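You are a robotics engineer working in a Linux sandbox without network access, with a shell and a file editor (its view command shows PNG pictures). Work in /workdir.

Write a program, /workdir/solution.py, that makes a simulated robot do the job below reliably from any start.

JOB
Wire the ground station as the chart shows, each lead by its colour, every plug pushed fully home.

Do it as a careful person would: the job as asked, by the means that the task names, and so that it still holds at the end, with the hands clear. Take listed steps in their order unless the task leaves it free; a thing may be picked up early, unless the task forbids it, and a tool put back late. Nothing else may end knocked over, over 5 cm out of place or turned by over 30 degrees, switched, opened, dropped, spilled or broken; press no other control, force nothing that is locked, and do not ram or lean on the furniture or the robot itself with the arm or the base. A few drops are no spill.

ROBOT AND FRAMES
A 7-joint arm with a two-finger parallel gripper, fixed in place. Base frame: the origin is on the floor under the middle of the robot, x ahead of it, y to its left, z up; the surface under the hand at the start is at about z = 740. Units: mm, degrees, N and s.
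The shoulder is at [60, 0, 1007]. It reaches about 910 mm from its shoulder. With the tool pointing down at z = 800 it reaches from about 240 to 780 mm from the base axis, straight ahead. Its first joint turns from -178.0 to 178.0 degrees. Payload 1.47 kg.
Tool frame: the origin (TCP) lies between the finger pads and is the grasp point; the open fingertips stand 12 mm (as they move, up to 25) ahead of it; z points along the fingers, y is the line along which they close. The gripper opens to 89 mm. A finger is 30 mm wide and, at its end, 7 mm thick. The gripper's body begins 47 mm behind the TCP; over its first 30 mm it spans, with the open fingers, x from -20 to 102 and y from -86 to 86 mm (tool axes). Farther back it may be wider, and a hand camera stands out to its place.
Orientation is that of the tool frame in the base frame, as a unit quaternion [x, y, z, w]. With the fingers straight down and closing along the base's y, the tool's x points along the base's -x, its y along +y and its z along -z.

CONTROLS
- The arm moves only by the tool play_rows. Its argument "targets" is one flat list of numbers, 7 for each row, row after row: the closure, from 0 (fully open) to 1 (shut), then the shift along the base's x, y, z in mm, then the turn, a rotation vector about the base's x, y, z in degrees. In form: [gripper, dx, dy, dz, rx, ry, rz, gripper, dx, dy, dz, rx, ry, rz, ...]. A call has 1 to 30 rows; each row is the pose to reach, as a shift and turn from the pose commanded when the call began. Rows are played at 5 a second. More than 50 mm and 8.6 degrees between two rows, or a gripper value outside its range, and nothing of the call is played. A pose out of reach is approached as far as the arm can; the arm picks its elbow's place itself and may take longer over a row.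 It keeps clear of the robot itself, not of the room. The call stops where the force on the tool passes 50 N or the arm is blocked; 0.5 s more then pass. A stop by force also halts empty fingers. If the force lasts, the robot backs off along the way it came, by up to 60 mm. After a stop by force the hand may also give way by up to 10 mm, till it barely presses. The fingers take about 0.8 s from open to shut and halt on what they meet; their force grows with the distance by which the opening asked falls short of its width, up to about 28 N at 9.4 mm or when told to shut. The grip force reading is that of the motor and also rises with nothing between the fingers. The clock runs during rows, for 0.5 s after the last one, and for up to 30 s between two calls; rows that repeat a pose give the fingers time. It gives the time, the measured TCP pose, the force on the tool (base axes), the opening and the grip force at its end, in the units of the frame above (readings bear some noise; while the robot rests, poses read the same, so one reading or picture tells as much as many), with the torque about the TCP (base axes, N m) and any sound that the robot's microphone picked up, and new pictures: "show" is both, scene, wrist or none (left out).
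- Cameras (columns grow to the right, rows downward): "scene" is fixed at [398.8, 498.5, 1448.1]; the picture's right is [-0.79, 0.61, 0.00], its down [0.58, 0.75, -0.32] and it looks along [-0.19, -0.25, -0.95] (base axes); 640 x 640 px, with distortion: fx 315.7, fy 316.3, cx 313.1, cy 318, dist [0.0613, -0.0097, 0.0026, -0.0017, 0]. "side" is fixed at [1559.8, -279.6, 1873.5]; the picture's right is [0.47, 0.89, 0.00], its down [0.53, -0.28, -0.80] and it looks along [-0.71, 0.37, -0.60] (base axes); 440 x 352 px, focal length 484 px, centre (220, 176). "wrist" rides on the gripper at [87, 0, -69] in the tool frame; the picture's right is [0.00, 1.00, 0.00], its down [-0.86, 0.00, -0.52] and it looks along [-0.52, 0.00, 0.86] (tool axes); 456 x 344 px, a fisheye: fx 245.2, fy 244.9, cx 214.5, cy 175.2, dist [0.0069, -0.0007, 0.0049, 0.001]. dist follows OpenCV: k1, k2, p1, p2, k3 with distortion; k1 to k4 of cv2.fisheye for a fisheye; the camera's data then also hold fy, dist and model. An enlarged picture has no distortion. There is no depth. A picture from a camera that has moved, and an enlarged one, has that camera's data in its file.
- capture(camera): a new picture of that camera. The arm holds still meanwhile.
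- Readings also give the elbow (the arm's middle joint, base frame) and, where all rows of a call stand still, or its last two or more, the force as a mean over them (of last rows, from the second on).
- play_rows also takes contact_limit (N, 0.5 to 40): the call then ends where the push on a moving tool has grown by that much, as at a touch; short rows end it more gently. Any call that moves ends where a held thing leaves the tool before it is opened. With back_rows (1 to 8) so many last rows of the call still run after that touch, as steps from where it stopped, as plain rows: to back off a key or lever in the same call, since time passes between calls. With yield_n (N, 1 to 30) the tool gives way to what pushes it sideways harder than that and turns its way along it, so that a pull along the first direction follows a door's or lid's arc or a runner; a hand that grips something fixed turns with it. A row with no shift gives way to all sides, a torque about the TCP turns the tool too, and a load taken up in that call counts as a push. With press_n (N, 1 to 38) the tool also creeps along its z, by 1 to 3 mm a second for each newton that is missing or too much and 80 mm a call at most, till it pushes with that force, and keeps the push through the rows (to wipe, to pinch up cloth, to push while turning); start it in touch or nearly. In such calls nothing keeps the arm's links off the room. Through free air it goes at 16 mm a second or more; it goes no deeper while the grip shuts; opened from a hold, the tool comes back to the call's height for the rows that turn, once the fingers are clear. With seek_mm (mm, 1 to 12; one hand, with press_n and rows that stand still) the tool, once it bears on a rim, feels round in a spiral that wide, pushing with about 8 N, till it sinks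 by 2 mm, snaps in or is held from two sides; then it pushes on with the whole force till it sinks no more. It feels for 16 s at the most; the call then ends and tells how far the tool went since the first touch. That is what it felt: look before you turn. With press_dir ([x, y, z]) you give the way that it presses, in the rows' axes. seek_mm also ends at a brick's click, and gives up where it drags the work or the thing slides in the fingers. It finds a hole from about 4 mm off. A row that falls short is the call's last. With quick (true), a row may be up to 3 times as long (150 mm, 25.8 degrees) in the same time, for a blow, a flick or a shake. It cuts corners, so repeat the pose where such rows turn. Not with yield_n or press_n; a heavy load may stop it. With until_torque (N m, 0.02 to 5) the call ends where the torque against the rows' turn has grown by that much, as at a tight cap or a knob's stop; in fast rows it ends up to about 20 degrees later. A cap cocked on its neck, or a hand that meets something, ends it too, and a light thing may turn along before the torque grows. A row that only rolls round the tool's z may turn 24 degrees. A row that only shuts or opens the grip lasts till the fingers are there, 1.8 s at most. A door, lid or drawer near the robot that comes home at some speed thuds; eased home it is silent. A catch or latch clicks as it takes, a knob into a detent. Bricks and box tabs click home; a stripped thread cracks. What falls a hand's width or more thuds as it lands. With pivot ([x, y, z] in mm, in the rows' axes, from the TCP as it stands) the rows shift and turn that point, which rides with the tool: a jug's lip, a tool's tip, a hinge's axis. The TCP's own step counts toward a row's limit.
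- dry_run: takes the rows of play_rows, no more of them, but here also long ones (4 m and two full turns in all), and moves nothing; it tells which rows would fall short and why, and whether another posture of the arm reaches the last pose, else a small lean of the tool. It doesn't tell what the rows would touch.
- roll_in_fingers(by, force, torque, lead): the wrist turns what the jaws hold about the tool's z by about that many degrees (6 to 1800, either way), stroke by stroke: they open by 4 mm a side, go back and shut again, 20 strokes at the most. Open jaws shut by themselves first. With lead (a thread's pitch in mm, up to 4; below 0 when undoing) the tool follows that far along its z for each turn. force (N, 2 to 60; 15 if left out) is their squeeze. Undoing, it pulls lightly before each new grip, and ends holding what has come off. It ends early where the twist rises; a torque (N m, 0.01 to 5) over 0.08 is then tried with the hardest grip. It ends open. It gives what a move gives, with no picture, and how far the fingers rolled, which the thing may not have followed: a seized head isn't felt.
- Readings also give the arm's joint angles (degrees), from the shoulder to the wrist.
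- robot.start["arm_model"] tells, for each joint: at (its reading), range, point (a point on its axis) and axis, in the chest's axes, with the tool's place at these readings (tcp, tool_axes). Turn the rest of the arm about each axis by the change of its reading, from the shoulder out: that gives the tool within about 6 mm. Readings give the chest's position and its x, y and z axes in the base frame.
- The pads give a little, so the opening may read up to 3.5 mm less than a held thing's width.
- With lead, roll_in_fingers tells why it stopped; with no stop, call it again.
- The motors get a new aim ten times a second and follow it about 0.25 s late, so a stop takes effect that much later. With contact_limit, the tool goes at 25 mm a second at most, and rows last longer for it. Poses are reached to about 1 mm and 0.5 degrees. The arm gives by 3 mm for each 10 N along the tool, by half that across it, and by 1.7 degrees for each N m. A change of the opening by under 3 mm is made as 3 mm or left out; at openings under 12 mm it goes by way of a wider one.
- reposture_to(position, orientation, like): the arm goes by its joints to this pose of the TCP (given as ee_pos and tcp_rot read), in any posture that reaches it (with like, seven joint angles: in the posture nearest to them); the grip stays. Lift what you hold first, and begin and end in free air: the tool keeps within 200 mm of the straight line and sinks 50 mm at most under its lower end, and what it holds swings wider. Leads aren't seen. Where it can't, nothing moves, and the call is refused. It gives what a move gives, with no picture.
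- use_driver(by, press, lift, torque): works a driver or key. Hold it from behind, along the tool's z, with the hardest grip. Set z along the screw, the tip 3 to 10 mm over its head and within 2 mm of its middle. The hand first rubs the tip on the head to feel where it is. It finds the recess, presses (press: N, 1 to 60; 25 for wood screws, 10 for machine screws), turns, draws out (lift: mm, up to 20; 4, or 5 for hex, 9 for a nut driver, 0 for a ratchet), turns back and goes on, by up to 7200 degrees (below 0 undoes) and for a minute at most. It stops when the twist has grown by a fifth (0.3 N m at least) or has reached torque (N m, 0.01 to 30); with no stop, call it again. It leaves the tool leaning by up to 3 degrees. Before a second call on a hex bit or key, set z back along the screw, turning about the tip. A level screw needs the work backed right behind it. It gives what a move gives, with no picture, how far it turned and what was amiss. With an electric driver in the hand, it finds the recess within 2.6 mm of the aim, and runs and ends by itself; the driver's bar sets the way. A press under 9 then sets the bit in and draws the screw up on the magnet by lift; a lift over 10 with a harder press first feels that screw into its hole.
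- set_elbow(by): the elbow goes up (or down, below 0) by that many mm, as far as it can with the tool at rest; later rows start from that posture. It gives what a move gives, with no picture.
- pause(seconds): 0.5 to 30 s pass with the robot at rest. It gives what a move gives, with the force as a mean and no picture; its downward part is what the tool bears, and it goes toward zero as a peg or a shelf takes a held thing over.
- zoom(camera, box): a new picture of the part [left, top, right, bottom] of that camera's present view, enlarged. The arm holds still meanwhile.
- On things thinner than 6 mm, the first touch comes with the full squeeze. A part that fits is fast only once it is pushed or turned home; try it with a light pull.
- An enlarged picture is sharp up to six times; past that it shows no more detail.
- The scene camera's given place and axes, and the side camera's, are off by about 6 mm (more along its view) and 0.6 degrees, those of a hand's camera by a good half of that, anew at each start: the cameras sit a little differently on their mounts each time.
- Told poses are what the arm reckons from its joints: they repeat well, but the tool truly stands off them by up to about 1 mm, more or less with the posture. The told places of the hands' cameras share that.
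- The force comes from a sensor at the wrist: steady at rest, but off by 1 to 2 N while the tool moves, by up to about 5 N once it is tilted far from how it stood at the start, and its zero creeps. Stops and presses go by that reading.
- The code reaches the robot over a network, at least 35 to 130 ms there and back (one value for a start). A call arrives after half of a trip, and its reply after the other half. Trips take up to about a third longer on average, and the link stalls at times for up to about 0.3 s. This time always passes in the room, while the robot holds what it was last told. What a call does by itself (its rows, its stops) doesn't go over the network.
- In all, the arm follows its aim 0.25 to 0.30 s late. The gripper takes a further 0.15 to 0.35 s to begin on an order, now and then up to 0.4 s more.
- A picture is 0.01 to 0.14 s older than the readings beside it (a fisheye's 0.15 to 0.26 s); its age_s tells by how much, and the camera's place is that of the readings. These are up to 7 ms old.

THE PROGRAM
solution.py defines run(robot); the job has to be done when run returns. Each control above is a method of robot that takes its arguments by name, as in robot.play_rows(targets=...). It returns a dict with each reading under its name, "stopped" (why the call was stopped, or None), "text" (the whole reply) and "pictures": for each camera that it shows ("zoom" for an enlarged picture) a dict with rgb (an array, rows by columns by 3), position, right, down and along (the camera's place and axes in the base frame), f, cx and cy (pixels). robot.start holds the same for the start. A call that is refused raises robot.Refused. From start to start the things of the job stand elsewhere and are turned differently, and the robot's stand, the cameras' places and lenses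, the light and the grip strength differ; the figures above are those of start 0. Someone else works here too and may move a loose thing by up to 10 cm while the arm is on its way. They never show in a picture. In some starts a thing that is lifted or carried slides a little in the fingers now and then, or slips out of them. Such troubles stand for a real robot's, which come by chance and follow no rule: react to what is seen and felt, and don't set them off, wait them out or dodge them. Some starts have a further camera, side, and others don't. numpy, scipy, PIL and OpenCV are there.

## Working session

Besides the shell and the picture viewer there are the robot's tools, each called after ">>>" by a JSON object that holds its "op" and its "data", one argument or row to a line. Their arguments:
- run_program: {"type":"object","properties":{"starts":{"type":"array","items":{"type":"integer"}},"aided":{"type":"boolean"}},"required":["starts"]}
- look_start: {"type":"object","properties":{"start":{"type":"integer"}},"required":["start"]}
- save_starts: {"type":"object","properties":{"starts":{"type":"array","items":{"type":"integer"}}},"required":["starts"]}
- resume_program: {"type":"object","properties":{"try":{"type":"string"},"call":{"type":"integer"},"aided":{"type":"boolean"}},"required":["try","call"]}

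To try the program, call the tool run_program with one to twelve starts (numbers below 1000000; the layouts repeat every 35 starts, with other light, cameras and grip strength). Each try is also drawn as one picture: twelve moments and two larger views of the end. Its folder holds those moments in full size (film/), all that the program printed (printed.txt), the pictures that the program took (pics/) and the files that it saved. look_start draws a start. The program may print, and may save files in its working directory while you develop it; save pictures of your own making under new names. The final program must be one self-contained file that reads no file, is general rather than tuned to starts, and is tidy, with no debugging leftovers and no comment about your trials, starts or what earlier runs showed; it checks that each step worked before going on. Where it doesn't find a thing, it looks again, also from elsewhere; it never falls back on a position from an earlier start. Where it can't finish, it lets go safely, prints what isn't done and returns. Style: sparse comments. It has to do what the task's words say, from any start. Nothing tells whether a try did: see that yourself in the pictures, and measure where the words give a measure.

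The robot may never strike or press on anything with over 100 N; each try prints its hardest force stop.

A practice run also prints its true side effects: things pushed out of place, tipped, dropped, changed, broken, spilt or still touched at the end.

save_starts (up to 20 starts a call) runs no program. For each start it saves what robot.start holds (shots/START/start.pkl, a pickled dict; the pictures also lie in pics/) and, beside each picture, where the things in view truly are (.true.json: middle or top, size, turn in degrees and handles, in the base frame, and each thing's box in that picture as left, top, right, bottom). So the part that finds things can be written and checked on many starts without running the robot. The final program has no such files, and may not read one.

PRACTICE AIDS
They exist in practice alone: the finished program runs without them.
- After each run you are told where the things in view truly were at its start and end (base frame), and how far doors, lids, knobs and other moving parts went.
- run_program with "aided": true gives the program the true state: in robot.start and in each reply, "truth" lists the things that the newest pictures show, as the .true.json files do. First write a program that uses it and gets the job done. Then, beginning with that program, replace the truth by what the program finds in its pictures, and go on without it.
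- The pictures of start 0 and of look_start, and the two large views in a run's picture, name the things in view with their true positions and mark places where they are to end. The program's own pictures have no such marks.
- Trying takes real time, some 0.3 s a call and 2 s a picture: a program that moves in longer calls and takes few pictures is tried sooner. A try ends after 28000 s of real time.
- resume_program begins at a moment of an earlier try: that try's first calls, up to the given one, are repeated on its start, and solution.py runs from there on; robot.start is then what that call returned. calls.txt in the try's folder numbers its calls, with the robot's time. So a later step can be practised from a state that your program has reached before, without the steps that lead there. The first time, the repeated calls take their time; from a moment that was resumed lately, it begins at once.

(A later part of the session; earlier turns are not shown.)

View /workdir/runs/055_start318/film.png

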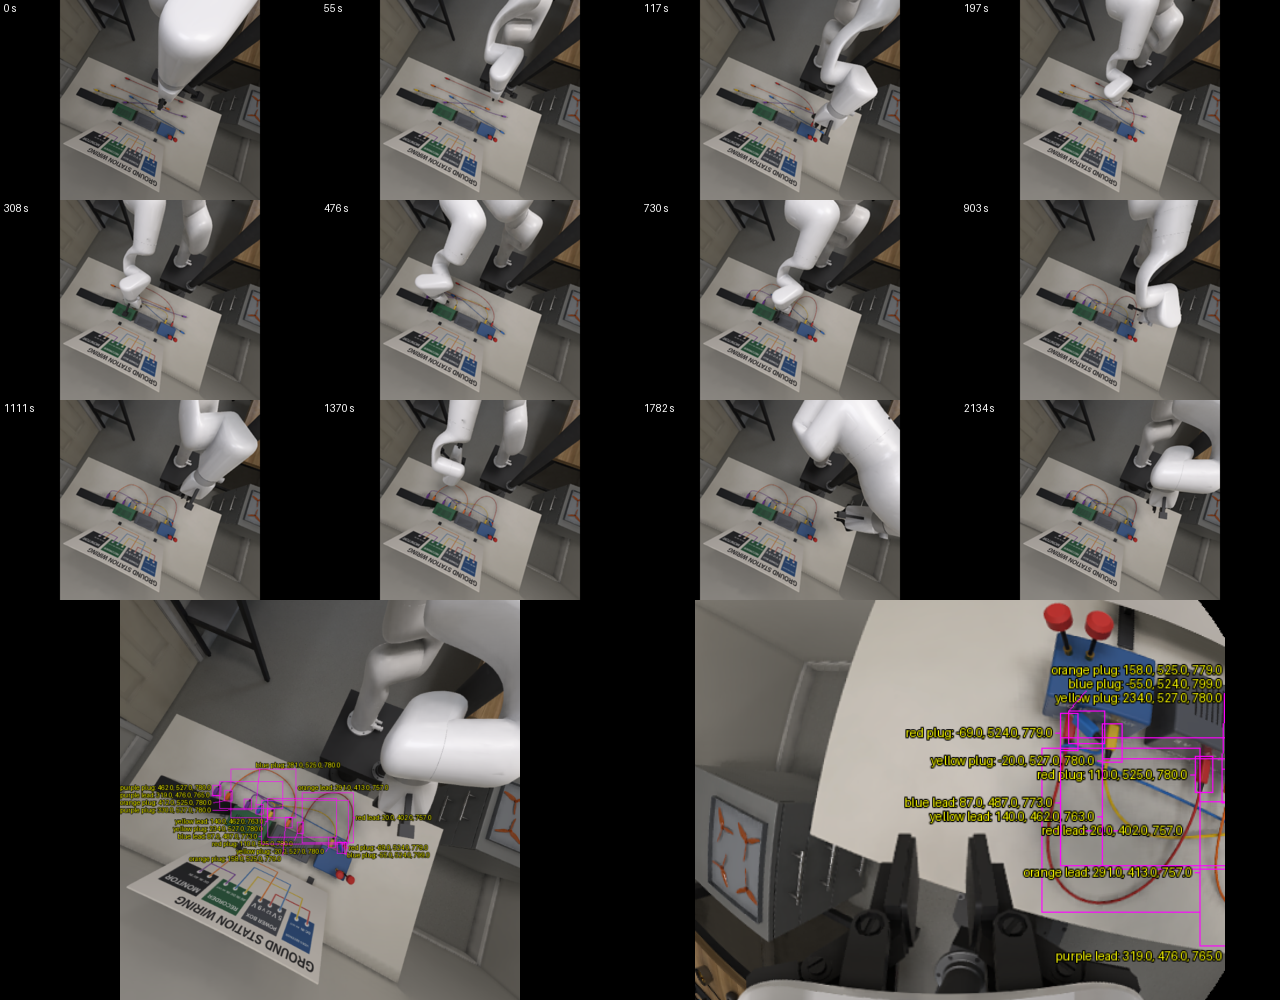

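```bash
cd /workdir && cat src/70_job.py
```

```text
LIGHT_PUSH, HARDEST_PUSH = 11.0, 41.0
SEARCH = [(0, 0), (0, 1.8), (0, -1.8), (1.8, 0), (-1.8, 0), (0, 3.6), (0, -3.6),
          (1.8, 2), (-1.8, 2), (1.8, -2), (-1.8, -2)]


def before_socket(station, socket, held):
    """The tool's poses on the last stretch to a socket: above and before it, right before it, and past home."""
    seat, R = seat_pose(station, socket, held)
    pin = pin_length(socket)
    return [(seat + station.axes @ [0, y, z], R) for y, z in ((-pin - 30, 35), (-pin - 10, 6), (3, 0))]


def carry_ways(station, held, start, goal, anchor):
    """Lists of poses along which a held plug stays clear of the station and doesn't pull on its anchor."""
    parts = np.vstack([hand_points(2 * PLUG_HALF[1]), held.centre + np.outer((-25, 0, 29), held.axes[:, 0])])
    tail = held.centre - (PLUG_HALF[0] + SLEEVE) * held.axes[:, 0]
    (a, A), (b, B) = start, goal
    need = min(12, *(station.distance(p + parts @ R.T).min() - 2 for p, R in (start, goal)))
    for rise, out in sorted(itertools.product((15, 45, 80, 130), (0, 25, 55, 90)), key=sum):
        first, last = station.local(np.array([a, b]))
        first[2] = last[2] = max(first[2], last[2]) + rise
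        last[1] -= out
        first[1] = min(first[1], max(last[1], first[1] - out))
        way = [(station.base(first), A), (station.base(last), B), goal]
        poses = waypoints([start, *way])
        if station.distance(np.array([p + parts @ R.T for p, R in poses])).min() < need:
            continue
        if anchor is not None:
            spans = [np.linalg.norm(p + R @ tail - anchor) for p, R in poses]
            if max(spans) > max(spans[0] + 8, LEAD_LENGTH - 35):
                continue
        yield way


class Attempt(NamedTuple):
    """A try at a plug that lay at a place: the style of the grasp on its body, or the spot on its cable."""
    colour: str
    place: np.ndarray
    style: Style = None
    spot: np.ndarray = None


class Job:
    def __init__(self, arm, station, pairs):
        self.arm, self.station, self.pairs = arm, station, pairs
        self.colours = {socket: colour for colour, pair in pairs.items() for socket in pair}
        self.overview, self.plugs, self.attempts = None, [], []
        self.snap_forces, self.felt_home = {}, set()

    def open_sockets(self, colour):
        return [s for s in self.pairs[colour] if s not in self.station.filled]

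    def anchor(self, colour):
        """Where the lead leaves its plugged end, if it has one."""
        for socket in set(self.pairs[colour]) & self.station.filled:
            return self.station.socket(socket) - (2 * PLUG_HALF[0] + SLEEVE) * self.station.inward

    def overlook(self, stands):
        """Look down on the table from several places, the nearest first. Gives the wide views and the enlarged ones."""
        arm, station, wide, enlarged = self.arm, self.station, [], []
        for x, y, z in sorted(stands, key=lambda stand: abs(stand[0] - station.local(arm.p)[0])):
            field = [(x + side, *edge) for side in (-200, 0, 200) for edge in ((-235, 0), (-5, 45))]
            arm.aim(station.base(field), station.base([x, y, z]))
            wide.append(arm.look())
            enlarged += [arm.look(station.base(corners((x, -245, 0), (x + side, 0, 0)))) for side in (-240, 240)]
        return wide, enlarged

    def add_plugs(self, plugs, views):
        """Add the loose plugs in the views that aren't known yet, each from the view that is most nearly above it."""
        for plug in sorted((p for view in views for p in find_plugs(view, self.station)),
                           key=lambda p: (len(self.failed_at(p)) // 2, np.linalg.norm(p.centre - p.view.place))):
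            gaps = [np.linalg.norm(p.centre - plug.centre) for p in plugs if p.colour == plug.colour]
            if len(gaps) < len(self.open_sockets(plug.colour)) and all(gap > 25 for gap in gaps):
                plugs.append(replace(plug, view=self.overview))
        return len(plugs) + len(self.station.filled) == len(SOCKETS)

    def survey(self):
        """Look over sockets and table, and again from elsewhere if a plug doesn't show. Gives the loose plugs."""
        station, plugs = self.station, []
        wide, enlarged = self.overlook([(-150, -120, 360), (290, -120, 360)])
        self.overview = Overview(station, wide + enlarged)
        nearest = {s: min(wide, key=lambda view: np.linalg.norm(view.place - station.socket(s))) for s in self.colours}
        changed = [s for s, view in nearest.items()
                   if (s in station.filled) == (standing_out(view, station, s, self.colours[s]) is None)]
        for socket, out in self.inspect(changed).items():
            if socket not in self.snap_forces:
                self.reseat(socket, out)
        if not (self.add_plugs(plugs, wide) or self.add_plugs(plugs, enlarged)):
            trace("missing plugs", len(plugs), len(station.filled))
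            self.add_plugs(plugs, sum(self.overlook([(70, -230, 270)]), []))
        unseen = [colour for colour in self.pairs if all(p.colour != colour for p in plugs)]
        return plugs + [plug for colour in unseen for plug in self.hidden_plug(colour)]

    def hidden_plug(self, colour):
        """The loose plug of a half plugged lead doesn't show: it lies where its cable ends, or hangs off the table."""
        if len(self.open_sockets(colour)) == 1:
            cable = trace_cable(self.overview, colour, self.anchor(colour))
            if len(cable) > 20:
                heading = heading_of(cable[-3] - cable[-8])
                beyond = 25 if self.station.local(cable[-1])[1] < TABLE_EDGE + 18 else -10
                trace("hidden plug", colour, self.station.local(cable[-1]), beyond)
                yield lying(colour, *(cable[-1] + beyond * level(heading))[:2], heading, self.overview)

    def inspect(self, sockets):
        """Look closely at sockets and note which hold their plug. Gives how far those stand out."""
        arm, station, outs = self.arm, self.station, {}
        for _, group in itertools.groupby(sorted(sockets), key=lambda s: SOCKETS[s][0]):
            frames = {s: station.base(corners((SOCKETS[s][2] - 16, -50, 30), (SOCKETS[s][2] + 16, 0, 50)))
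                      for s in group}
            points = np.vstack(list(frames.values()))
            arm.aim(points, points.mean(0) + station.axes @ [0, -70, 190])
            for socket, frame in frames.items():
                out = standing_out(arm.look(frame), station, socket, self.colours[socket])
                trace("inspect", socket, out)
                if out is None:
                    station.filled.discard(socket)
                    self.snap_forces.pop(socket, None)
                else:
                    station.filled.add(socket)
                    outs[socket] = out
        return outs

    def all_home(self):
        """The last check. A plug that stands out from the row of the others is pushed home."""
        outs = self.inspect(range(len(SOCKETS)))
        if len(outs) < len(SOCKETS):
            return False
        x = np.array([SOCKETS[s][2] for s in outs])
        slope, offset, *_ = stats.theilslopes(list(outs.values()), x, method="joint")
        row = np.minimum(offset + slope * x, 1.5)
        doubtful = [s for s, out in outs.items()
                    if s not in self.snap_forces or out > row[s] + 0.6 and s not in self.felt_home]
        for socket in doubtful:
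            self.reseat(socket, outs[socket])
        return not doubtful

    def neighbours(self, plug):
        return [other for other in self.plugs if other is not plug and np.linalg.norm(other.centre - plug.centre) < 90]

    def failed_at(self, plug):
        """The tries that were made in vain at a plug that lies here."""
        return [a for a in self.attempts if a.colour == plug.colour and np.linalg.norm(a.place - plug.centre) < 20]

    def lay_of(self, colour):
        """How a lead lies and which of its plugs goes to which socket; no lay if its loose plugs don't show."""
        station, sockets = self.station, self.open_sockets(colour)
        own = sorted((p for p in self.plugs if p.colour == colour), key=lambda p: station.local(p.centre)[0])
        if sockets and not own:
            return None, {}
        if len(own) < len(sockets):
            hidden = lying(colour, *(own[0].centre - (LEAD_LENGTH + 50) * own[0].axes[:, 0])[:2], own[0].heading + 180)
            own = sorted([*own, hidden], key=lambda p: station.local(p.centre)[0])
        goes = dict(zip(sockets, own))
        ends = [End(s, station.local(goes[s].centre)[:2], (goes[s].axes[:, 0] @ station.axes)[:2])
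                if s in goes else End(s) for s in self.pairs[colour]]
        return Lay(*ends), {s: plug for s, plug in goes.items() if plug.view}

    def choose(self):
        """The socket to fill next and its plug, such that the leads get least in one another's way."""
        leads = [lead for lead in (self.lay_of(colour) for colour in self.pairs) if lead[0]]
        lays, known, best = tuple(lay for lay, _ in leads), {}, None
        steps = [(step_trouble(lays, lay, socket) + trouble_ahead(advance(lays, lay, socket), known)
                  + len(self.failed_at(plug)) ** 2 / 2, socket, plug)
                 for lay, goes in leads for socket, plug in goes.items()]
        for trouble, socket, plug in sorted(steps):
            if best and trouble > best[0]:
                break
            grasp = plan_grasp(self.arm, plug, socket, self.neighbours(plug))
            trace("option", plug.colour, socket, self.station.local(plug.centre)[:2].round(), round(wrap(plug.heading - self.station.facing)), round(trouble, 1), grasp and (tuple(grasp.style), round(grasp.cost, 1)))
            weight = 0.15 if len(self.open_sockets(plug.colour)) == 1 else 0.5
            trouble += weight * min(grasp.cost if grasp else np.inf, 10)
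            if not best or trouble < best[0]:
                best = trouble, socket, plug
        if not best:
            raise Trouble("no loose plug is in sight")
        return best[1:]

    def look_again(self, plug, reach):
        """The same plug in an enlarged picture, or None."""
        view = self.arm.look(plug.patch((-reach, reach), (-reach, reach)).reshape(-1, 3))
        middle = self.station.local(plug.centre)[:2]
        found = [p for p in find_plugs(view, self.station, middle - reach, middle + reach) if p.colour == plug.colour]
        return min(found, key=lambda p: np.linalg.norm(p.centre - plug.centre), default=None)

    def study(self, plug):
        """The plug as a close look from above shows it, or None."""
        station = self.station
        x, y, _ = station.local(plug.centre)
        for eye in ([x, min(y, -75), 240], [x + 50, y - 90, 220], [x - 50, y - 90, 220]):
            self.arm.aim(plug.patch((-55, 55), (-55, 55)).reshape(-1, 3), station.base(eye), plug.heading)
            seen = self.look_again(plug, 65)
            if seen:
                return seen

    def hover(self, grasp, onward=()):
        """Go over a grasp in a posture from which the arm gets down to it and, if it can, to the onward poses."""
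        arm = self.arm
        goals, costs = arm.planner.postures(grasp.hover, grasp.R)
        ahead = [(grasp.p - 3 * grasp.up, grasp.R), (grasp.hover, grasp.R)]
        if not len(goals):
            raise Trouble(f"the {grasp.plug.colour} lead is out of reach")
        further = np.minimum(arm.planner.line_cost(goals, ahead[1:] + list(onward)), 9)
        costs = 2 * arm.planner.line_cost(goals, ahead[::-1]) + further + costs / 2
        order = np.argsort(costs)[:np.sum(costs < costs.min() + 7)]
        trace("hover costs", costs[order][:3], further[order][:3])
        for _ in range(3):
            arm.travel(grasp.hover, grasp.R, (goals[order], costs[order]))
            if arm.reaches(*ahead, *onward):
                return
            trace("hover posture won't do")
            order = order[(np.abs(goals[order] - arm.q).max(1) > 40) & (further[order] < 9)]
            if not len(order):
                break
        if not arm.reaches(*ahead):
            raise Trouble(f"the arm doesn't reach the {grasp.plug.colour} lead")

    def refine(self, grasp):
        """The same grasp, on a last look from where the hand hovers."""
        old = grasp.plug
        new = self.look_again(old, 45)
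        if not new:
            view = self.arm.look(old.patch((-45, 45), (-45, 45)).reshape(-1, 3))
            trace("not seen from hover")
            if view.sample(view.colours[old.colour], old.patch(np.arange(-12, 13, 2), (-3, 0, 3))).mean() < 0.25:
                raise Trouble(f"the {old.colour} plug is no longer there")
            return grasp
        swing = wrap(2 * (new.heading - old.heading)) / 2
        trace("refine", (new.centre - old.centre) @ old.axes, round(swing, 1))
        if np.linalg.norm(new.centre - old.centre) > 6 or abs(swing) > 10:
            raise Trouble(f"the {old.colour} plug has moved")
        return Grasp(lying(old.colour, *new.centre[:2], old.heading + swing, old.view), grasp.style)

    def close_on(self, grasp, gap, widths):
        """Feel for the table, rise by gap and shut on something within widths. Gives how high the hand stayed."""
        arm, up = self.arm, grasp.up
        arm.closure = 1 - grasp.opening / FULL_OPENING
        arm.line(grasp.p + 48 * up, grasp.R)
        arm.line(grasp.p + 18 * up, grasp.R, contact_limit=4)
        if not arm.stopped:
            arm.line(grasp.p - (0 if grasp.style.rise else 4) * up, grasp.R, step=2.0, contact_limit=3)
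        high = (arm.p - grasp.p) @ up + TABLE_GAP * bool(arm.stopped)
        trace("touch", round(high, 2))
        if high + grasp.style.rise > 7:
            raise Trouble("something is in the way of the fingers")
        if arm.stopped and not grasp.sink:
            arm.line(arm.p + gap * up, grasp.R)
        arm.closure = 1.0
        arm.line(arm.p - max(grasp.sink - TABLE_GAP, 0) * up, rest=6)
        trace("opening", arm.opening)
        if not widths[0] < arm.opening < widths[1]:
            raise Trouble("the fingers didn't shut on what they were to take")
        return high

    def take(self, grasp):
        """Take a plug and lift it. Gives the hold that is to be expected.

        The fingers stay wider on a plug that rests on an edge, but also on one that has a cable beside it.
        """
        arm, style = self.arm, grasp.style
        widest = PLUG_DIAGONAL + 0.3 if grasp.clutter() < 0.15 else 15.8 if abs(style.roll) > 8 else 13.7
        high = self.close_on(grasp, TABLE_GAP, (9 if style.rough else 12.2, widest))
        high -= max(arm.opening / 2 - PLUG_HALF[1], 0)
        if not arm.line(arm.p + 45 * grasp.up, contact_limit=7 if style.roll else 5):
            raise Trouble("the plug didn't come up")
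        return replace(grasp.held, centre=grasp.held.centre - high * nominal_hold("", style.tilt).axes[:, 2])

    def tug(self, grasp, shift):
        """Take a lead by its cable and draw its plug to a better place."""
< truncated lines 269-278 >
...rasp, 0.0, (0.3, 5.5))
        if arm.line(arm.p + 14 * UP, contact_limit=6):
            arm.line(arm.p + shift, contact_limit=4)
        trace("tug ended", arm.stopped, arm.opening)
        self.let_go()

    def carry(self, held, goal, *onward):
        """Carry the held plug to a pose from which the onward ones are reached. Tells whether it got there."""
        arm = self.arm
        for way in itertools.islice(carry_ways(self.station, held, (arm.p, arm.R), goal, self.anchor(held.colour)), 8):
            if arm.reaches(*way, *onward):
                return all(self.carry_to(pose, held.colour)
                           for corner in way for pose in waypoints([(arm.p, arm.R), corner])[:0:-6][::-1])
        trace("no way to carry")
        return False

    def carry_to(self, pose, colour):
        """A stretch that is short, since the force reading drifts as the tool turns. Tells whether it got there."""
        arm = self.arm
        arm.tare()
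        arm.line(*pose, rest=0, contact_limit=5)
        if arm.stopped and arm.opening > PLUG_HALF[1] and np.linalg.norm(arm.load) < 4:
            trace("carry goes on", arm.load)
            arm.line(*pose, rest=0, contact_limit=5)
        if arm.stopped:
            trace("carry stopped", arm.stopped, arm.load)
            raise Trouble(f"the {colour} lead got caught or slipped")
        trace("carry miss", np.linalg.norm(arm.p - pose[0]))
        return np.linalg.norm(arm.p - pose[0]) < 10

    def lay_down(self, held):
        """Put the held plug on a free part of the table, where it can be taken well."""
        arm, station = self.arm, self.station
        now = Plug(held.colour, arm.p + arm.R @ held.centre, arm.R @ held.axes)
        anchor, others, options = self.anchor(held.colour), self.overview.others(held.colour), []
        xs = station.local(now.centre)[0] + np.arange(-150, 151, 15)
        for x, y, swing in itertools.product(xs, range(-185, -80, 10), (0, 25, -25, 50, -50)):
            plug = lying(held.colour, *station.base([x, y, 0])[:2], now.heading + swing)
            if anchor is None or np.linalg.norm(plug.centre - anchor) < LEAD_LENGTH - 20:
                way = np.linalg.norm((plug.centre - now.centre)[:2]) / 60 + abs(swing) / 80
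                turned = abs(wrap(plug.heading - station.facing)) / 60
                options.append((awkwardness(station, self.overview, others, plug) + way + turned, plug))
        for _, plug in sorted(options, key=lambda o: o[0])[:30]:
            R = plug.axes @ held.axes.T
            p = plug.centre - R @ held.centre
            if station.distance(p + arm.planner.hand @ R.T).min() > 12 and self.carry(held, (p + 30 * UP, R), (p, R)):
                trace("lay down at", station.local(plug.centre))
                break
        self.let_go()

    def let_go(self):
        """Lower the hand till it touches, open it and rise."""
        for _ in range(3):
            if self.lower():
                break
            self.make_room()
        else:
            self.lower()
        self.withdraw()

    def low_point(self, p, R):
        """The place under p at which the hand is just above the table."""
        return p - max((p + hand_points(self.arm.opening) @ R.T)[:, 2].min() - TABLE - 3, 0) * UP

    def lower(self):
        """Tells whether the hand got down to the table or to something on it."""
        arm, low = self.arm, self.low_point(self.arm.p, self.arm.R)
        return arm.p[2] < low[2] + 5 or arm.line(low, step=5, within=10, contact_limit=2.5) or bool(arm.stopped)

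    def make_room(self):
        """Draw the hand aside, or set it upright, so that the arm can go down."""
        arm, station = self.arm, self.station
        upright = Rot.align_vectors([-UP], [arm.R[:, 2]])[0].as_matrix() @ arm.R
        for x, y, R in itertools.product((-50, 50, 0, -100, 100), (0, -30, 30), (arm.R, upright)):
            p = arm.p + station.axes @ [x, y, 10]
            way = [(p, R), (self.low_point(p, R), R)]
            hand = np.array([q + arm.planner.hand @ Q.T for q, Q in waypoints([(arm.p, arm.R), *way])])
            if station.local(p)[1] > TABLE_EDGE + 40 and station.distance(hand).min() > 6 and arm.reaches(*way):
                trace("MAKE ROOM", x, y, R is upright)
                arm.line(p, R, contact_limit=5)
                return

    def withdraw(self, back=0.0):
        """Open the fingers and get them out from round the plug."""
        arm = self.arm
        arm.grip(READY_OPENING + 2, rest=3)
        arm.settle(arm.p + self.station.axes @ [0, -back, 24], step=10)
        self.rise()

    def rise(self):
        """Go up higher than a lead can follow. One that hangs on the fingers is slackened till it drops off."""
        arm, low = self.arm, self.arm.p
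        for swing in (0, 60, -60, 120, -120, 180):
            arm.tare()
            arm.line(arm.p + max(TABLE + 250 - arm.p[2], 0) * UP, contact_limit=4)
            if not arm.stopped:
                return
            pull = level(heading_of(arm.load) + swing)
            trace("CAUGHT", self.station.local(arm.p), arm.load)
            arm.line(low, contact_limit=4)
            for length in (35, 25, 15):
                if self.station.distance(arm.p + length * pull + hand_points(arm.opening) @ arm.R.T).min() > 6:
                    arm.line(arm.p + length * pull, contact_limit=4)
                    break
        raise Trouble("a lead hangs on the hand")

    def to_go(self, socket, held):
        """How far the held plug stands from home."""
        arm, station = self.arm, self.station
        return (station.socket(socket) - arm.p - arm.R @ held.centre) @ station.inward - PLUG_HALF[0]

    def creep(self, socket, entered):
        """A short push. The hand yields sideways, and turns with a pin that has entered, so that it doesn't jam."""
        arm, inward, mouth = self.arm, self.station.inward, self.station.socket(socket)
        across = np.eye(3) - np.outer(inward, inward)
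        spin = Rot.from_rotvec(entered * TURN_YIELD * across @ arm.twist(mouth), degrees=True).as_matrix()
        swing = (spin - np.eye(3)) @ (arm.p - mouth)
        arm.nudge((3 if entered else 2) * inward + YIELD * across @ arm.load + swing, spin @ arm.R)

    def press(self, socket, held, most, entered):
        """Push till the plug snaps in, then firmly against its stop. Tells whether the pin is in its hole.

        The push stays light till the pin gives way or is well past the socket's face.
        """
        arm, inward, hardest, touch = self.arm, self.station.inward, 0.0, -np.inf
        for _ in range(25):
            left, hardest = self.to_go(socket, held), max(hardest, np.linalg.norm(arm.load))
            touch = max(touch, left) if arm.load @ inward < -2 else touch
            entered = entered or arm.snapped or left < max(touch - 0.7, pin_length(socket) - 4.5)
            trace("push", "left %.1f" % left, arm.load @ self.station.axes, (100 * arm.twist(self.station.socket(socket)) @ self.station.axes).round(), (arm.p + arm.R @ held.centre - self.station.socket(socket)) @ self.station.axes, Rot.from_matrix(arm.R @ seat_pose(self.station, socket, held)[1].T).as_rotvec(degrees=True) @ self.station.axes)
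            if arm.snapped or left < -4.5 or hardest > (most if entered else LIGHT_PUSH):
                break
            self.creep(socket, entered)
        if arm.snapped:
            self.snap_forces[socket] = hardest
            for _ in range(6):
                if -arm.load @ inward < np.clip(hardest + 5, 18, 29) and self.to_go(socket, held) > left - 2.5:
                    self.creep(socket, True)
                    trace("firm", "left %.1f" % self.to_go(socket, held), arm.load @ self.station.axes)
        arm.relax()
        return entered

    def push_home(self, socket, held):
        """Feel for the socket's hole and push the held plug in. Tells whether it snapped home."""
        arm, station = self.arm, self.station
        seat, R = seat_pose(station, socket, held)
        pin, droop = pin_length(socket), 1.5 * held.axes[2, 0] ** 2
        arm.tare()
        arm.line(*before_socket(station, socket, held)[1], step=10, rest=0, contact_limit=6)
        for right, up in SEARCH:
            start = seat + station.axes @ [right, -pin - 4.5, up + droop]
            if not arm.settle(start, R, step=5, rest=3):
                trace("NOT AT START", arm.p - start)
                break
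            arm.tare()
            arm.line(start + 9.5 * station.inward, R, step=1.5, rest=0, contact_limit=4)
            entered = self.press(socket, held, HARDEST_PUSH, False)
            trace("tried", right, up, "left %.1f" % self.to_go(socket, held), "force 0", int(arm.snapped), (arm.p - seat) @ station.axes)
            if entered or arm.opening < PLUG_HALF[1]:
                break
        left = self.to_go(socket, held)
        if not arm.snapped:
            self.draw_out(pin + 10 - left)
            return False
        # Where a plug snapped home tells how deep the sockets truly lie.
        station.origin -= np.clip(left, -1, 2.5) / (1 + len(self.snap_forces)) * station.inward
        trace("origin", station.origin)
        return True

    def draw_out(self, length):
        arm = self.arm
        arm.settle(arm.p - max(length, 0) * self.station.inward, step=2.5)
        arm.line(arm.p + self.station.axes @ [0, -20, 30], contact_limit=6)

    def reseat(self, socket, out):
        """Take hold of a plug in its socket and push it home. One that never snaps in is drawn out for a new try."""
        arm, station = self.arm, self.station
        held = nominal_hold(self.colours[socket], suited_tilts(station, socket)[0])
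        seat, R = seat_pose(station, socket, held)
        grip = seat - max(out, 0) * station.inward
        arm.grip(READY_OPENING + 2)
        arm.travel(grip + station.axes @ [0, -25, 60], R)
        arm.line(grip + station.axes @ [0, -7, 22], R, contact_limit=5)
        if not arm.line(grip, R, step=4, rest=3, contact_limit=5):
            raise Trouble(f"the plug in {socket_name(socket)} can't be taken")
        arm.tare()
        arm.grip(0, rest=6)
        self.press(socket, held, min(self.snap_forces.get(socket, 20) + 12, HARDEST_PUSH), True)
        left = self.to_go(socket, held)
        trace("reseat", socket, left, arm.load, arm.opening, arm.snapped)
        if not arm.snapped and (socket not in self.snap_forces or left > 3.5):
            station.filled.discard(socket)
            self.snap_forces.pop(socket, None)
            self.draw_out(pin_length(socket) + 10 - left)
            return self.lay_down(held)
        self.felt_home.add(socket)
        self.withdraw(8)

    def connect(self, socket, grasp):
        """Take a plug and plug it in, or at least lay it where that can be done."""
        arm, station, onward = self.arm, self.station, []
        if not grasp.style.rough and fits(station, socket, grasp.held, 1.5):
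            last = before_socket(station, socket, grasp.held)
            onward = next(carry_ways(station, grasp.held, (grasp.hover, grasp.R), last[0], None), []) + last
        self.hover(grasp, onward)
        expected = self.take(self.refine(grasp))
        held = onward and measure_hold(arm, expected, socket)
        if held and fits(station, socket, held, 1.5) and self.carry(held, *before_socket(station, socket, held)):
            held = measure_hold(arm, expected, socket)
            if held and fits(station, socket, held, 1.5) and self.push_home(socket, held):
                station.filled.add(socket)
                return self.withdraw(8)
        if arm.opening < 3:
            raise Trouble(f"the {grasp.plug.colour} plug slipped out")
        self.lay_down(held or expected)

    def work_on(self, socket, sighted):
        """One try at a plug: by its body where that promises well, else by its cable."""
        failed = self.failed_at(sighted)
        self.felt_home.clear()
        self.attempts.append(Attempt(sighted.colour, sighted.centre))
        plug = self.study(sighted)
        if not plug and not failed:
            raise Trouble(f"the {sighted.colour} plug is no longer there")
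        styles, spots = [a.style for a in failed if a.style], [a.spot for a in failed if a.spot is not None]
        grasp = plug and plan_grasp(self.arm, plug, socket, self.neighbours(sighted), styles)
        trace("close", plug and (plug.centre - sighted.centre) @ plug.axes, grasp and (tuple(grasp.style), round(grasp.cost, 1), "clutter", round(grasp.clutter(), 2), "bite", int(grasp.bite())))
        cost = grasp.cost + 2 * len(styles) + 8 * snared(self.station, self.pairs, plug, 0) if grasp else np.inf
        if cost > 4.5:
            tug = plan_tug(self.arm, sighted, self.anchor(sighted.colour), self.pairs, spots)
            trace("tug plan", tug and (round(tug[0].cost, 1), self.station.local(tug[0].plug.centre)[:2], (tug[1] @ self.station.axes)[:2]))
            if tug and 3 + 0.45 * tug[0].cost + 0.7 * len(spots) < cost:
                self.attempts[-1] = self.attempts[-1]._replace(spot=tug[0].plug.centre)
                return self.tug(*tug)
        if not grasp:
            raise Trouble(f"the {sighted.colour} plug is out of reach")
        self.attempts[-1] = self.attempts[-1]._replace(style=grasp.style)
        self.connect(socket, grasp)

    def wire(self):
        """Tells whether all plugs were seen to be home."""
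        for _ in range(45):
            try:
                self.clear_hand()
                if len(self.station.filled) < len(SOCKETS):
                    self.plugs = self.survey()
                    socket, plug = self.choose()
                    trace("=== next", plug.colour, socket)
                    self.work_on(socket, plug)
                elif self.all_home():
                    return True
            except (Trouble, self.arm.robot.Refused) as trouble:
                trace("TROUBLE", trouble)
        return False

    def clear_hand(self):
        """Put down what the fingers hold, and get the hand well above the leads."""
        arm = self.arm
        if arm.closure == 1 and arm.opening > 1:
            self.let_go()
        elif arm.p[2] < TABLE + 200:
            arm.closure = min(arm.closure, 1 - READY_OPENING / FULL_OPENING)
            self.rise()


def run(robot):
    arm = Arm(robot)
    try:
        arm.grip(READY_OPENING)
        station = measure_station(arm, locate_station(arm))
        job = Job(arm, station, study_chart(arm, station))
    except (Trouble, robot.Refused) as trouble:
        print(f"Nothing is wired: {trouble}.")
        return
    if job.wire():
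        print("All leads are plugged in as the chart shows.")
    else:
        missing = [f"{job.colours[s]} plug in {socket_name(s)}" for s in sorted(set(job.colours) - station.filled)]
        print("Not done:", ", ".join(missing) or "the last check of the plugs")
    with suppress(Trouble, robot.Refused):
        job.clear_hand()
```

```bash
cd /workdir && awk '{print $4}' runs/055_start318/calls.txt | awk '{c=substr($1,1,2); printf "%s", (c=="pl"?"p":c=="re"?"R":c=="pa"?"_":c=="zo"?"z":c=="ca"?"C":c=="dr"?"d":"?"); if(NR%100==0) printf " %d\n", NR}'; echo; ls runs/055_start318/pics | grep -c png; ls runs/055_start318/film
```

```text
pR_zzR_zzzR_zzR_zzR_zzRR_zR_CzzR_CzzR_zR_dzppppppzdpppppzpppppppppppppppppRR_CzzR_CzzR_zR_dzpppppdpp 100
pppppR_CzzR_CzzR_zR_dzppppppzdpppppzpppppppppppppppppRR_CzzR_CzzR_zRR_dzpppppzdppppzpppppppppppppppp 200
pppppR_CzzR_CzzR_zRR_dzppppppzdppppzpppppppppppppppppppR_CzzRR_CzzR_zR_dzpppppzdppppppzppppppppppppp 300
pppppR_CzzR_CzzR_zR_dzppppppzdpppppzpppppppppppppppppppR_CzzR_CzzR_zR_dzppppppzdpppppzpppppppppppppp 400
ppppR_CzzRR_CzzR_zR_zR_dpppppppppppR_CzzR_CzzR_zR_dzppppppzdppppzpppppppppppppppppppppR_CzzR_CzzR_zR 500
_dzpppppzdpppppzpppppppppppppppppR_CzzR_CzzRR_zRR_dzpppppzdppppppppRR_CzzR_CzzR_CzzR_zR_zR_zpRR_CzzR 600
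_CzzR_CzzR_zR_zRR_zpRR_CzzR_CzzR_CzzR_zR_zRR_zpRR_CzzR_CzzR_CzzR_zR_zR_zpRR_CzzR_CzzR_CzzR_zR_zRR_zp 700
RR_CzzR_CzzR_CzzR_zR_zR_zpRRR_CzzR_CzzR_CzzR_zR_zRR_zpRR_CzzR_CzzR_CzzR_zR_zR_zpRR_CzzR_CzzR_CzzR_zR 800
_zR_zpRR_CzzR_CzzR_CzzR_zR_zRR_zpRR_CzzR_CzzR_CzzR_zR_zRR_zpRR_CzzR_CzzR_CzzR_zR_zR_zpRRR_CzzR_CzzR_ 900
CzzR_zR_zR_zpRRR_CzzR_CzzR_CzzR_zR_zRR_zpRR_CzzR_CzzR_CzzR_zR_zRR_zpRR_CzzR_CzzR_CzzR_zR_zRR_zpRR_Cz 1000
zR_CzzR_CzzR_zR_zRR_zpRR_CzzR_CzzR_CzzR_zR_zRR_zpRR_CzzR_CzzR_CzzR_zR_zR_zpRR_CzzR_CzzR_CzzR_zR_zR_z 1100
pRR_CzzR_CzzR_CzzR_zR_zRR_zpRR_CzzR_CzzR_CzzR_zR_zRR_zpRR_CzzR_CzzR_CzzR_zR_zRR_zpRR_CzzR_CzzR_CzzR_ 1200
zR_zR_zpRRR_CzzR_CzzR_CzzR_zR_zR_zpRR_CzzR_CzzR_CzzR_zR_zRR_zpRR_CzzR_CzzR_CzzR_zR_zR_zpRR_CzzR_CzzR 1300
_CzzR_zR_zRR_zpRR_CzzR_CzzR_CzzR_zR_zR_zpRR_CzzR_CzzR_CzzR_zR_zRR_zpRR_CzzR_CzzR_CzzR_zR_zR_zpRRRRR_ 1400
CzzR_CzzR_CzzR_zR_zR_zpRR_CzzR_CzzR_CzzR_zR_zRR_zp
526
00_0s.png
01_55s.png
02_117s.png
03_197s.png
04_308s.png
05_476s.png
06_730s.png
07_903s.png
08_1111s.png
09_1370s.png
10_1782s.png
11_2134s.png
```

```bash
cd /workdir && sed -n 545,600p runs/055_start318/calls.txt | awk '{printf "%s:%s(%s) ", $1,$4,$2}'; echo; ls runs/055_start318/pics | grep png | awk -F_ '$1>520 && $1<640' | tr '\n' ' '; cat src/62_tug.py; sed -n 262,275p src/70_job.py
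```

```text
545:reposture_to(839.4) 546:pause(840.4) 547:zoom(840.5) 548:reposture_to(843.1) 549:reposture_to(844.6) 550:pause(845.7) 551:dry_run(845.7) 552:zoom(845.8) 553:play_rows(846.8) 554:play_rows(848.9) 555:play_rows(851.8) 556:play_rows(854.2) 557:play_rows(856.8) 558:zoom(856.8) 559:dry_run(856.9) 560:play_rows(859.1) 561:play_rows(860.3) 562:play_rows(863.7) 563:play_rows(865.1) 564:play_rows(867.6) 565:play_rows(869.4) 566:play_rows(870.8) 567:play_rows(877.8) 568:reposture_to(880.5) 569:reposture_to(882.8) 570:pause(883.9) 571:capture(883.9) 572:zoom(884.0) 573:zoom(884.0) 574:reposture_to(886.8) 575:pause(887.8) 576:capture(887.8) 577:zoom(887.9) 578:zoom(887.9) 579:reposture_to(891.7) 580:pause(892.8) 581:capture(892.8) 582:zoom(892.8) 583:zoom(892.9) 584:reposture_to(900.1) 585:pause(901.2) 586:zoom(901.2) 587:reposture_to(903.3) 588:pause(904.4) 589:zoom(904.4) 590:reposture_to(906.7) 591:pause(907.8) 592:zoom(907.8) 593:play_rows(914.0) 594:reposture_to(917.2) 595:reposture_to(920.0) 596:pause(921.0) 597:capture(921.1) 598:zoom(921.1) 599:zoom(921.2) 600:reposture_to(923.9) 
539_wrist.png 540_zoom.png 541_zoom.png 544_wrist.png 545_zoom.png 546_zoom.png 550_zoom.png 554_zoom.png 560_zoom.png 567_zoom.png 588_wrist.png 589_zoom.png 590_zoom.png 593_wrist.png 594_zoom.png 595_zoom.png 599_zoom.png 604_zoom.png 611_zoom.png 624_wrist.png 625_zoom.png 626_zoom.png 629_wrist.png 630_zoom.png 631_zoom.png 634_wrist.png 635_zoom.png 636_zoom.png 639_zoom.png def awkwardness(station, view, others, plug):
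    """How hard it would be to take a plug that lay so."""
    x, y, _ = station.local(plug.centre)
    crowd = view.sample(others, plug.patch(np.arange(-36, 32, 2), np.arange(-26, 27, 2), -4)).sum() / 25
    far = max(np.linalg.norm(plug.centre[:2]) - 690, 330 - np.linalg.norm(plug.centre[:2]), 0)
    return 1.5 * crowd + 9 * ramp(y, -90, -35) + 9 * ramp(y, -195, -230) + 9 * ramp(abs(x - 70), 380, 440) + far / 30


def snared(station, pairs, plug, margin):
    """Whether a plug's way leads over a finished lead so far off that the two, once linked, would be drawn taut."""
    own, x = np.mean([SOCKETS[s][2] for s in pairs[plug.colour]]), station.local(plug.centre)[0]
    loops = [[SOCKETS[s][2] for s in pair] for pair in pairs.values() if station.filled.issuperset(pair)]
    legs = [leg for loop in loops if abs(own - np.mean(loop)) > TAUT for leg in loop]
    return any(min(x, own) - margin < leg < max(x, own) + margin for leg in legs)


def trace_cable(overview, colour, start):
    """Points 5 mm apart along a lead, from a place on it to its far end, by the cheapest way through its colour."""
    station = overview.station
    own, coloured = (cv2.blur(image, (3, 3))[::2, ::2] for image in (overview.colours[colour], overview.coloured))
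    places = sheet([0, 0, 3], [1, 0, 0], [0, 1, 0], *map(np.arange, *FIELD))[::2, ::2].reshape(-1, 3)
    index, toll = np.arange(own.size).reshape(own.shape), 1 / (0.08 + np.minimum(3 * own, 1) + 0.25 * coloured).ravel()
    first = np.linalg.norm(places - station.local(start), axis=1).argmin()

    def spread_from_first(a, b, toll):
        tolls = np.linalg.norm(places[a] - places[b], axis=1) * (toll[a] + toll[b]) / 2
        return sparse.csgraph.dijkstra(sparse.csr_matrix((tolls, (a, b)), (own.size, own.size)), directed=False,
                                       indices=first, return_predecessors=True, limit=3 * LEAD_LENGTH)

    cells = np.r_[index[:, :-1].flat, index[:-1].flat, index[:-1, :-1].flat, index[:-1, 1:].flat]
    neighbours = np.r_[index[:, 1:].flat, index[1:].flat, index[1:, 1:].flat, index[1:, :-1].flat]
    _, before = spread_from_first(cells, neighbours, toll)
    lengths, _ = spread_from_first(np.flatnonzero(before >= 0), before[before >= 0], np.ones(own.size))
    on_lead = (own.ravel() > 0.4) & (lengths < LEAD_LENGTH + 70) & (places[:, 1] > TABLE_EDGE) & (places[:, 1] < -8)
    way = [np.argmax(np.where(on_lead, lengths, -1)) if on_lead.any() else first]
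    while way[-1] != first:
        way.append(before[way[-1]])
    way = ndimage.gaussian_filter1d(places[way[::-1]], 3, axis=0, mode="nearest")
    run = np.r_[0, np.linalg.norm(np.diff(way, axis=0), axis=1).cumsum()]
    return station.base(np.transpose([np.interp(np.arange(0, run[-1] + 1, 5), run, x) for x in way.T]))


def cable_of(plug):
    """Points 5 mm apart from a plug's middle along its cable."""
    neck = plug.centre - np.outer(np.arange(0, 26, 5), plug.axes[:, 0]) - 4 * UP
    return np.vstack([neck[:-1], trace_cable(plug.view, plug.colour, neck[-1])[:70]])


def dragged(chain, shift):
    """Where the joints of a chain end up when its first one is moved."""
    chain, links = chain.copy(), np.linalg.norm(np.diff(chain, axis=0), axis=1)
    for _ in range(8):
        chain[0] += shift / 8
        for k, link in enumerate(links):
            chain[k + 1] = chain[k] + link * unit(chain[k + 1] - chain[k])
    return chain


def cable_grasp(arm, spot, shift):
    """Upright fingers round a cable, if they have room there and where the shift takes them; else None."""
    options = []
    for skew in (0, 180):
        grasp = Grasp(spot, Style(0, 0, skew, 4.5, 0), width=6.5)
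        room = arm.planner.station.distance(grasp.hand + np.multiply.outer([0, 0.5, 1], shift)[:, None]).min()
        strains = [arm.planner.postures(p, grasp.R, 4)[1] for p in (grasp.hover, grasp.p + shift)] if room > 4 else [[]]
        if all(map(len, strains)):
            grasp.cost = max(s[0] for s in strains) / 3
            options.append(grasp)
    return min(options, key=lambda grasp: grasp.cost, default=None)


def plan_tug(arm, plug, anchor, pairs, failed=()):
    """A grasp on a plug's cable and the shift that draws the plug to a better place, or None."""
    station, view, cable = arm.planner.station, plug.view, cable_of(plug)
    others, options = view.others(plug.colour), []
    # A plug at the table's edge only slides along it unless its cable is taken close by.
    remoteness = 0.04 if station.local(plug.centre)[1] > TABLE_EDGE + 25 else 0.25
    for k in range(9, len(cable) - 4, 2):
        back = heading_of(cable[k + 3] - cable[k - 3])
        spot = lying(plug.colour, *cable[k][:2], back + 180, view)
        crowd = view.sample(others, spot.patch(np.arange(-18, 19), np.arange(-15, 16), -4)).sum() / 100
        if crowd > 0.8 or station.local(spot.centre)[1] < TABLE_EDGE + 8:
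            continue
        cost = 5 * crowd + remoteness * k + 4 * sum(np.linalg.norm(spot.centre - place) < 25 for place in failed)
        chain, tether = cable[np.linspace(k, 0, k // 11 + 2).round().astype(int)], LEAD_LENGTH - 20 - 5 * k
        for angle, length in itertools.product((0, 25, -25, 50, -50, 75, -75), range(40, 221, 20)):
            shift = length * level(back + angle)
            end = cable[k] + shift
            if not TABLE_EDGE + 20 < station.local(end)[1] < -65:
                continue
            if anchor is not None and np.linalg.norm(end - anchor) > max(tether, np.linalg.norm(cable[k] - anchor)):
                continue
            *_, before, last = dragged(chain, shift)
            swept = view.sample(others, sheet(cable[k], level(back + angle), UP, np.arange(length + 15), [0])).sum()
            after = lying(plug.colour, *last[:2], heading_of(last - before))
            prospect = awkwardness(station, view, others, after) + 10 * snared(station, pairs, after, 25)
            options.append((cost + prospect + swept / 10 + length / 120 + (angle / 70) ** 2, spot, shift))
    for cost, spot, shift in sorted(options, key=lambda o: o[0])[:300]:
        grasp = cable_grasp(arm, spot, shift)
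        if grasp:
            grasp.cost += cost
            return grasp, shift


def centred(spot, view):
    """A spot on a cable, set right by a closer view; None if the cable isn't there."""
    options = [lying(spot.colour, *(spot.centre + side * spot.axes[:, 1])[:2], spot.heading + swing, view)
               for side in np.arange(-12, 12.5) for swing in range(-24, 25, 4)]
    fills = [view.sample(view.colours[spot.colour], o.patch(np.arange(-18, 19, 3), (-2, -1, 0, 1, 2), -4)).mean()
             for o in options]
    return options[np.argmax(fills)] if max(fills) > 0.4 else None
        high -= max(arm.opening / 2 - PLUG_HALF[1], 0)
        if not arm.line(arm.p + 45 * grasp.up, contact_limit=7 if style.roll else 5):
            raise Trouble("the plug didn't come up")
        return replace(grasp.held, centre=grasp.held.centre - high * nominal_hold("", style.tilt).axes[:, 2])

    def tug(self, grasp, shift):
        """Take a lead by its cable and draw its plug to a better place."""
        arm, spot = self.arm, grasp.plug
        frame = spot.patch((-45, 45), (-45, 45)).reshape(-1, 3)
        arm.aim(frame, spot.centre + 230 * UP, spot.heading)
        spot = centred(spot, arm.look(frame))
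        grasp = spot and cable_grasp(arm, spot, shift)
        trace("tug spot", grasp and (self.station.local(spot.centre), round(grasp.clutter(), 2)))
        if not grasp or grasp.clutter() > 0.9:
```

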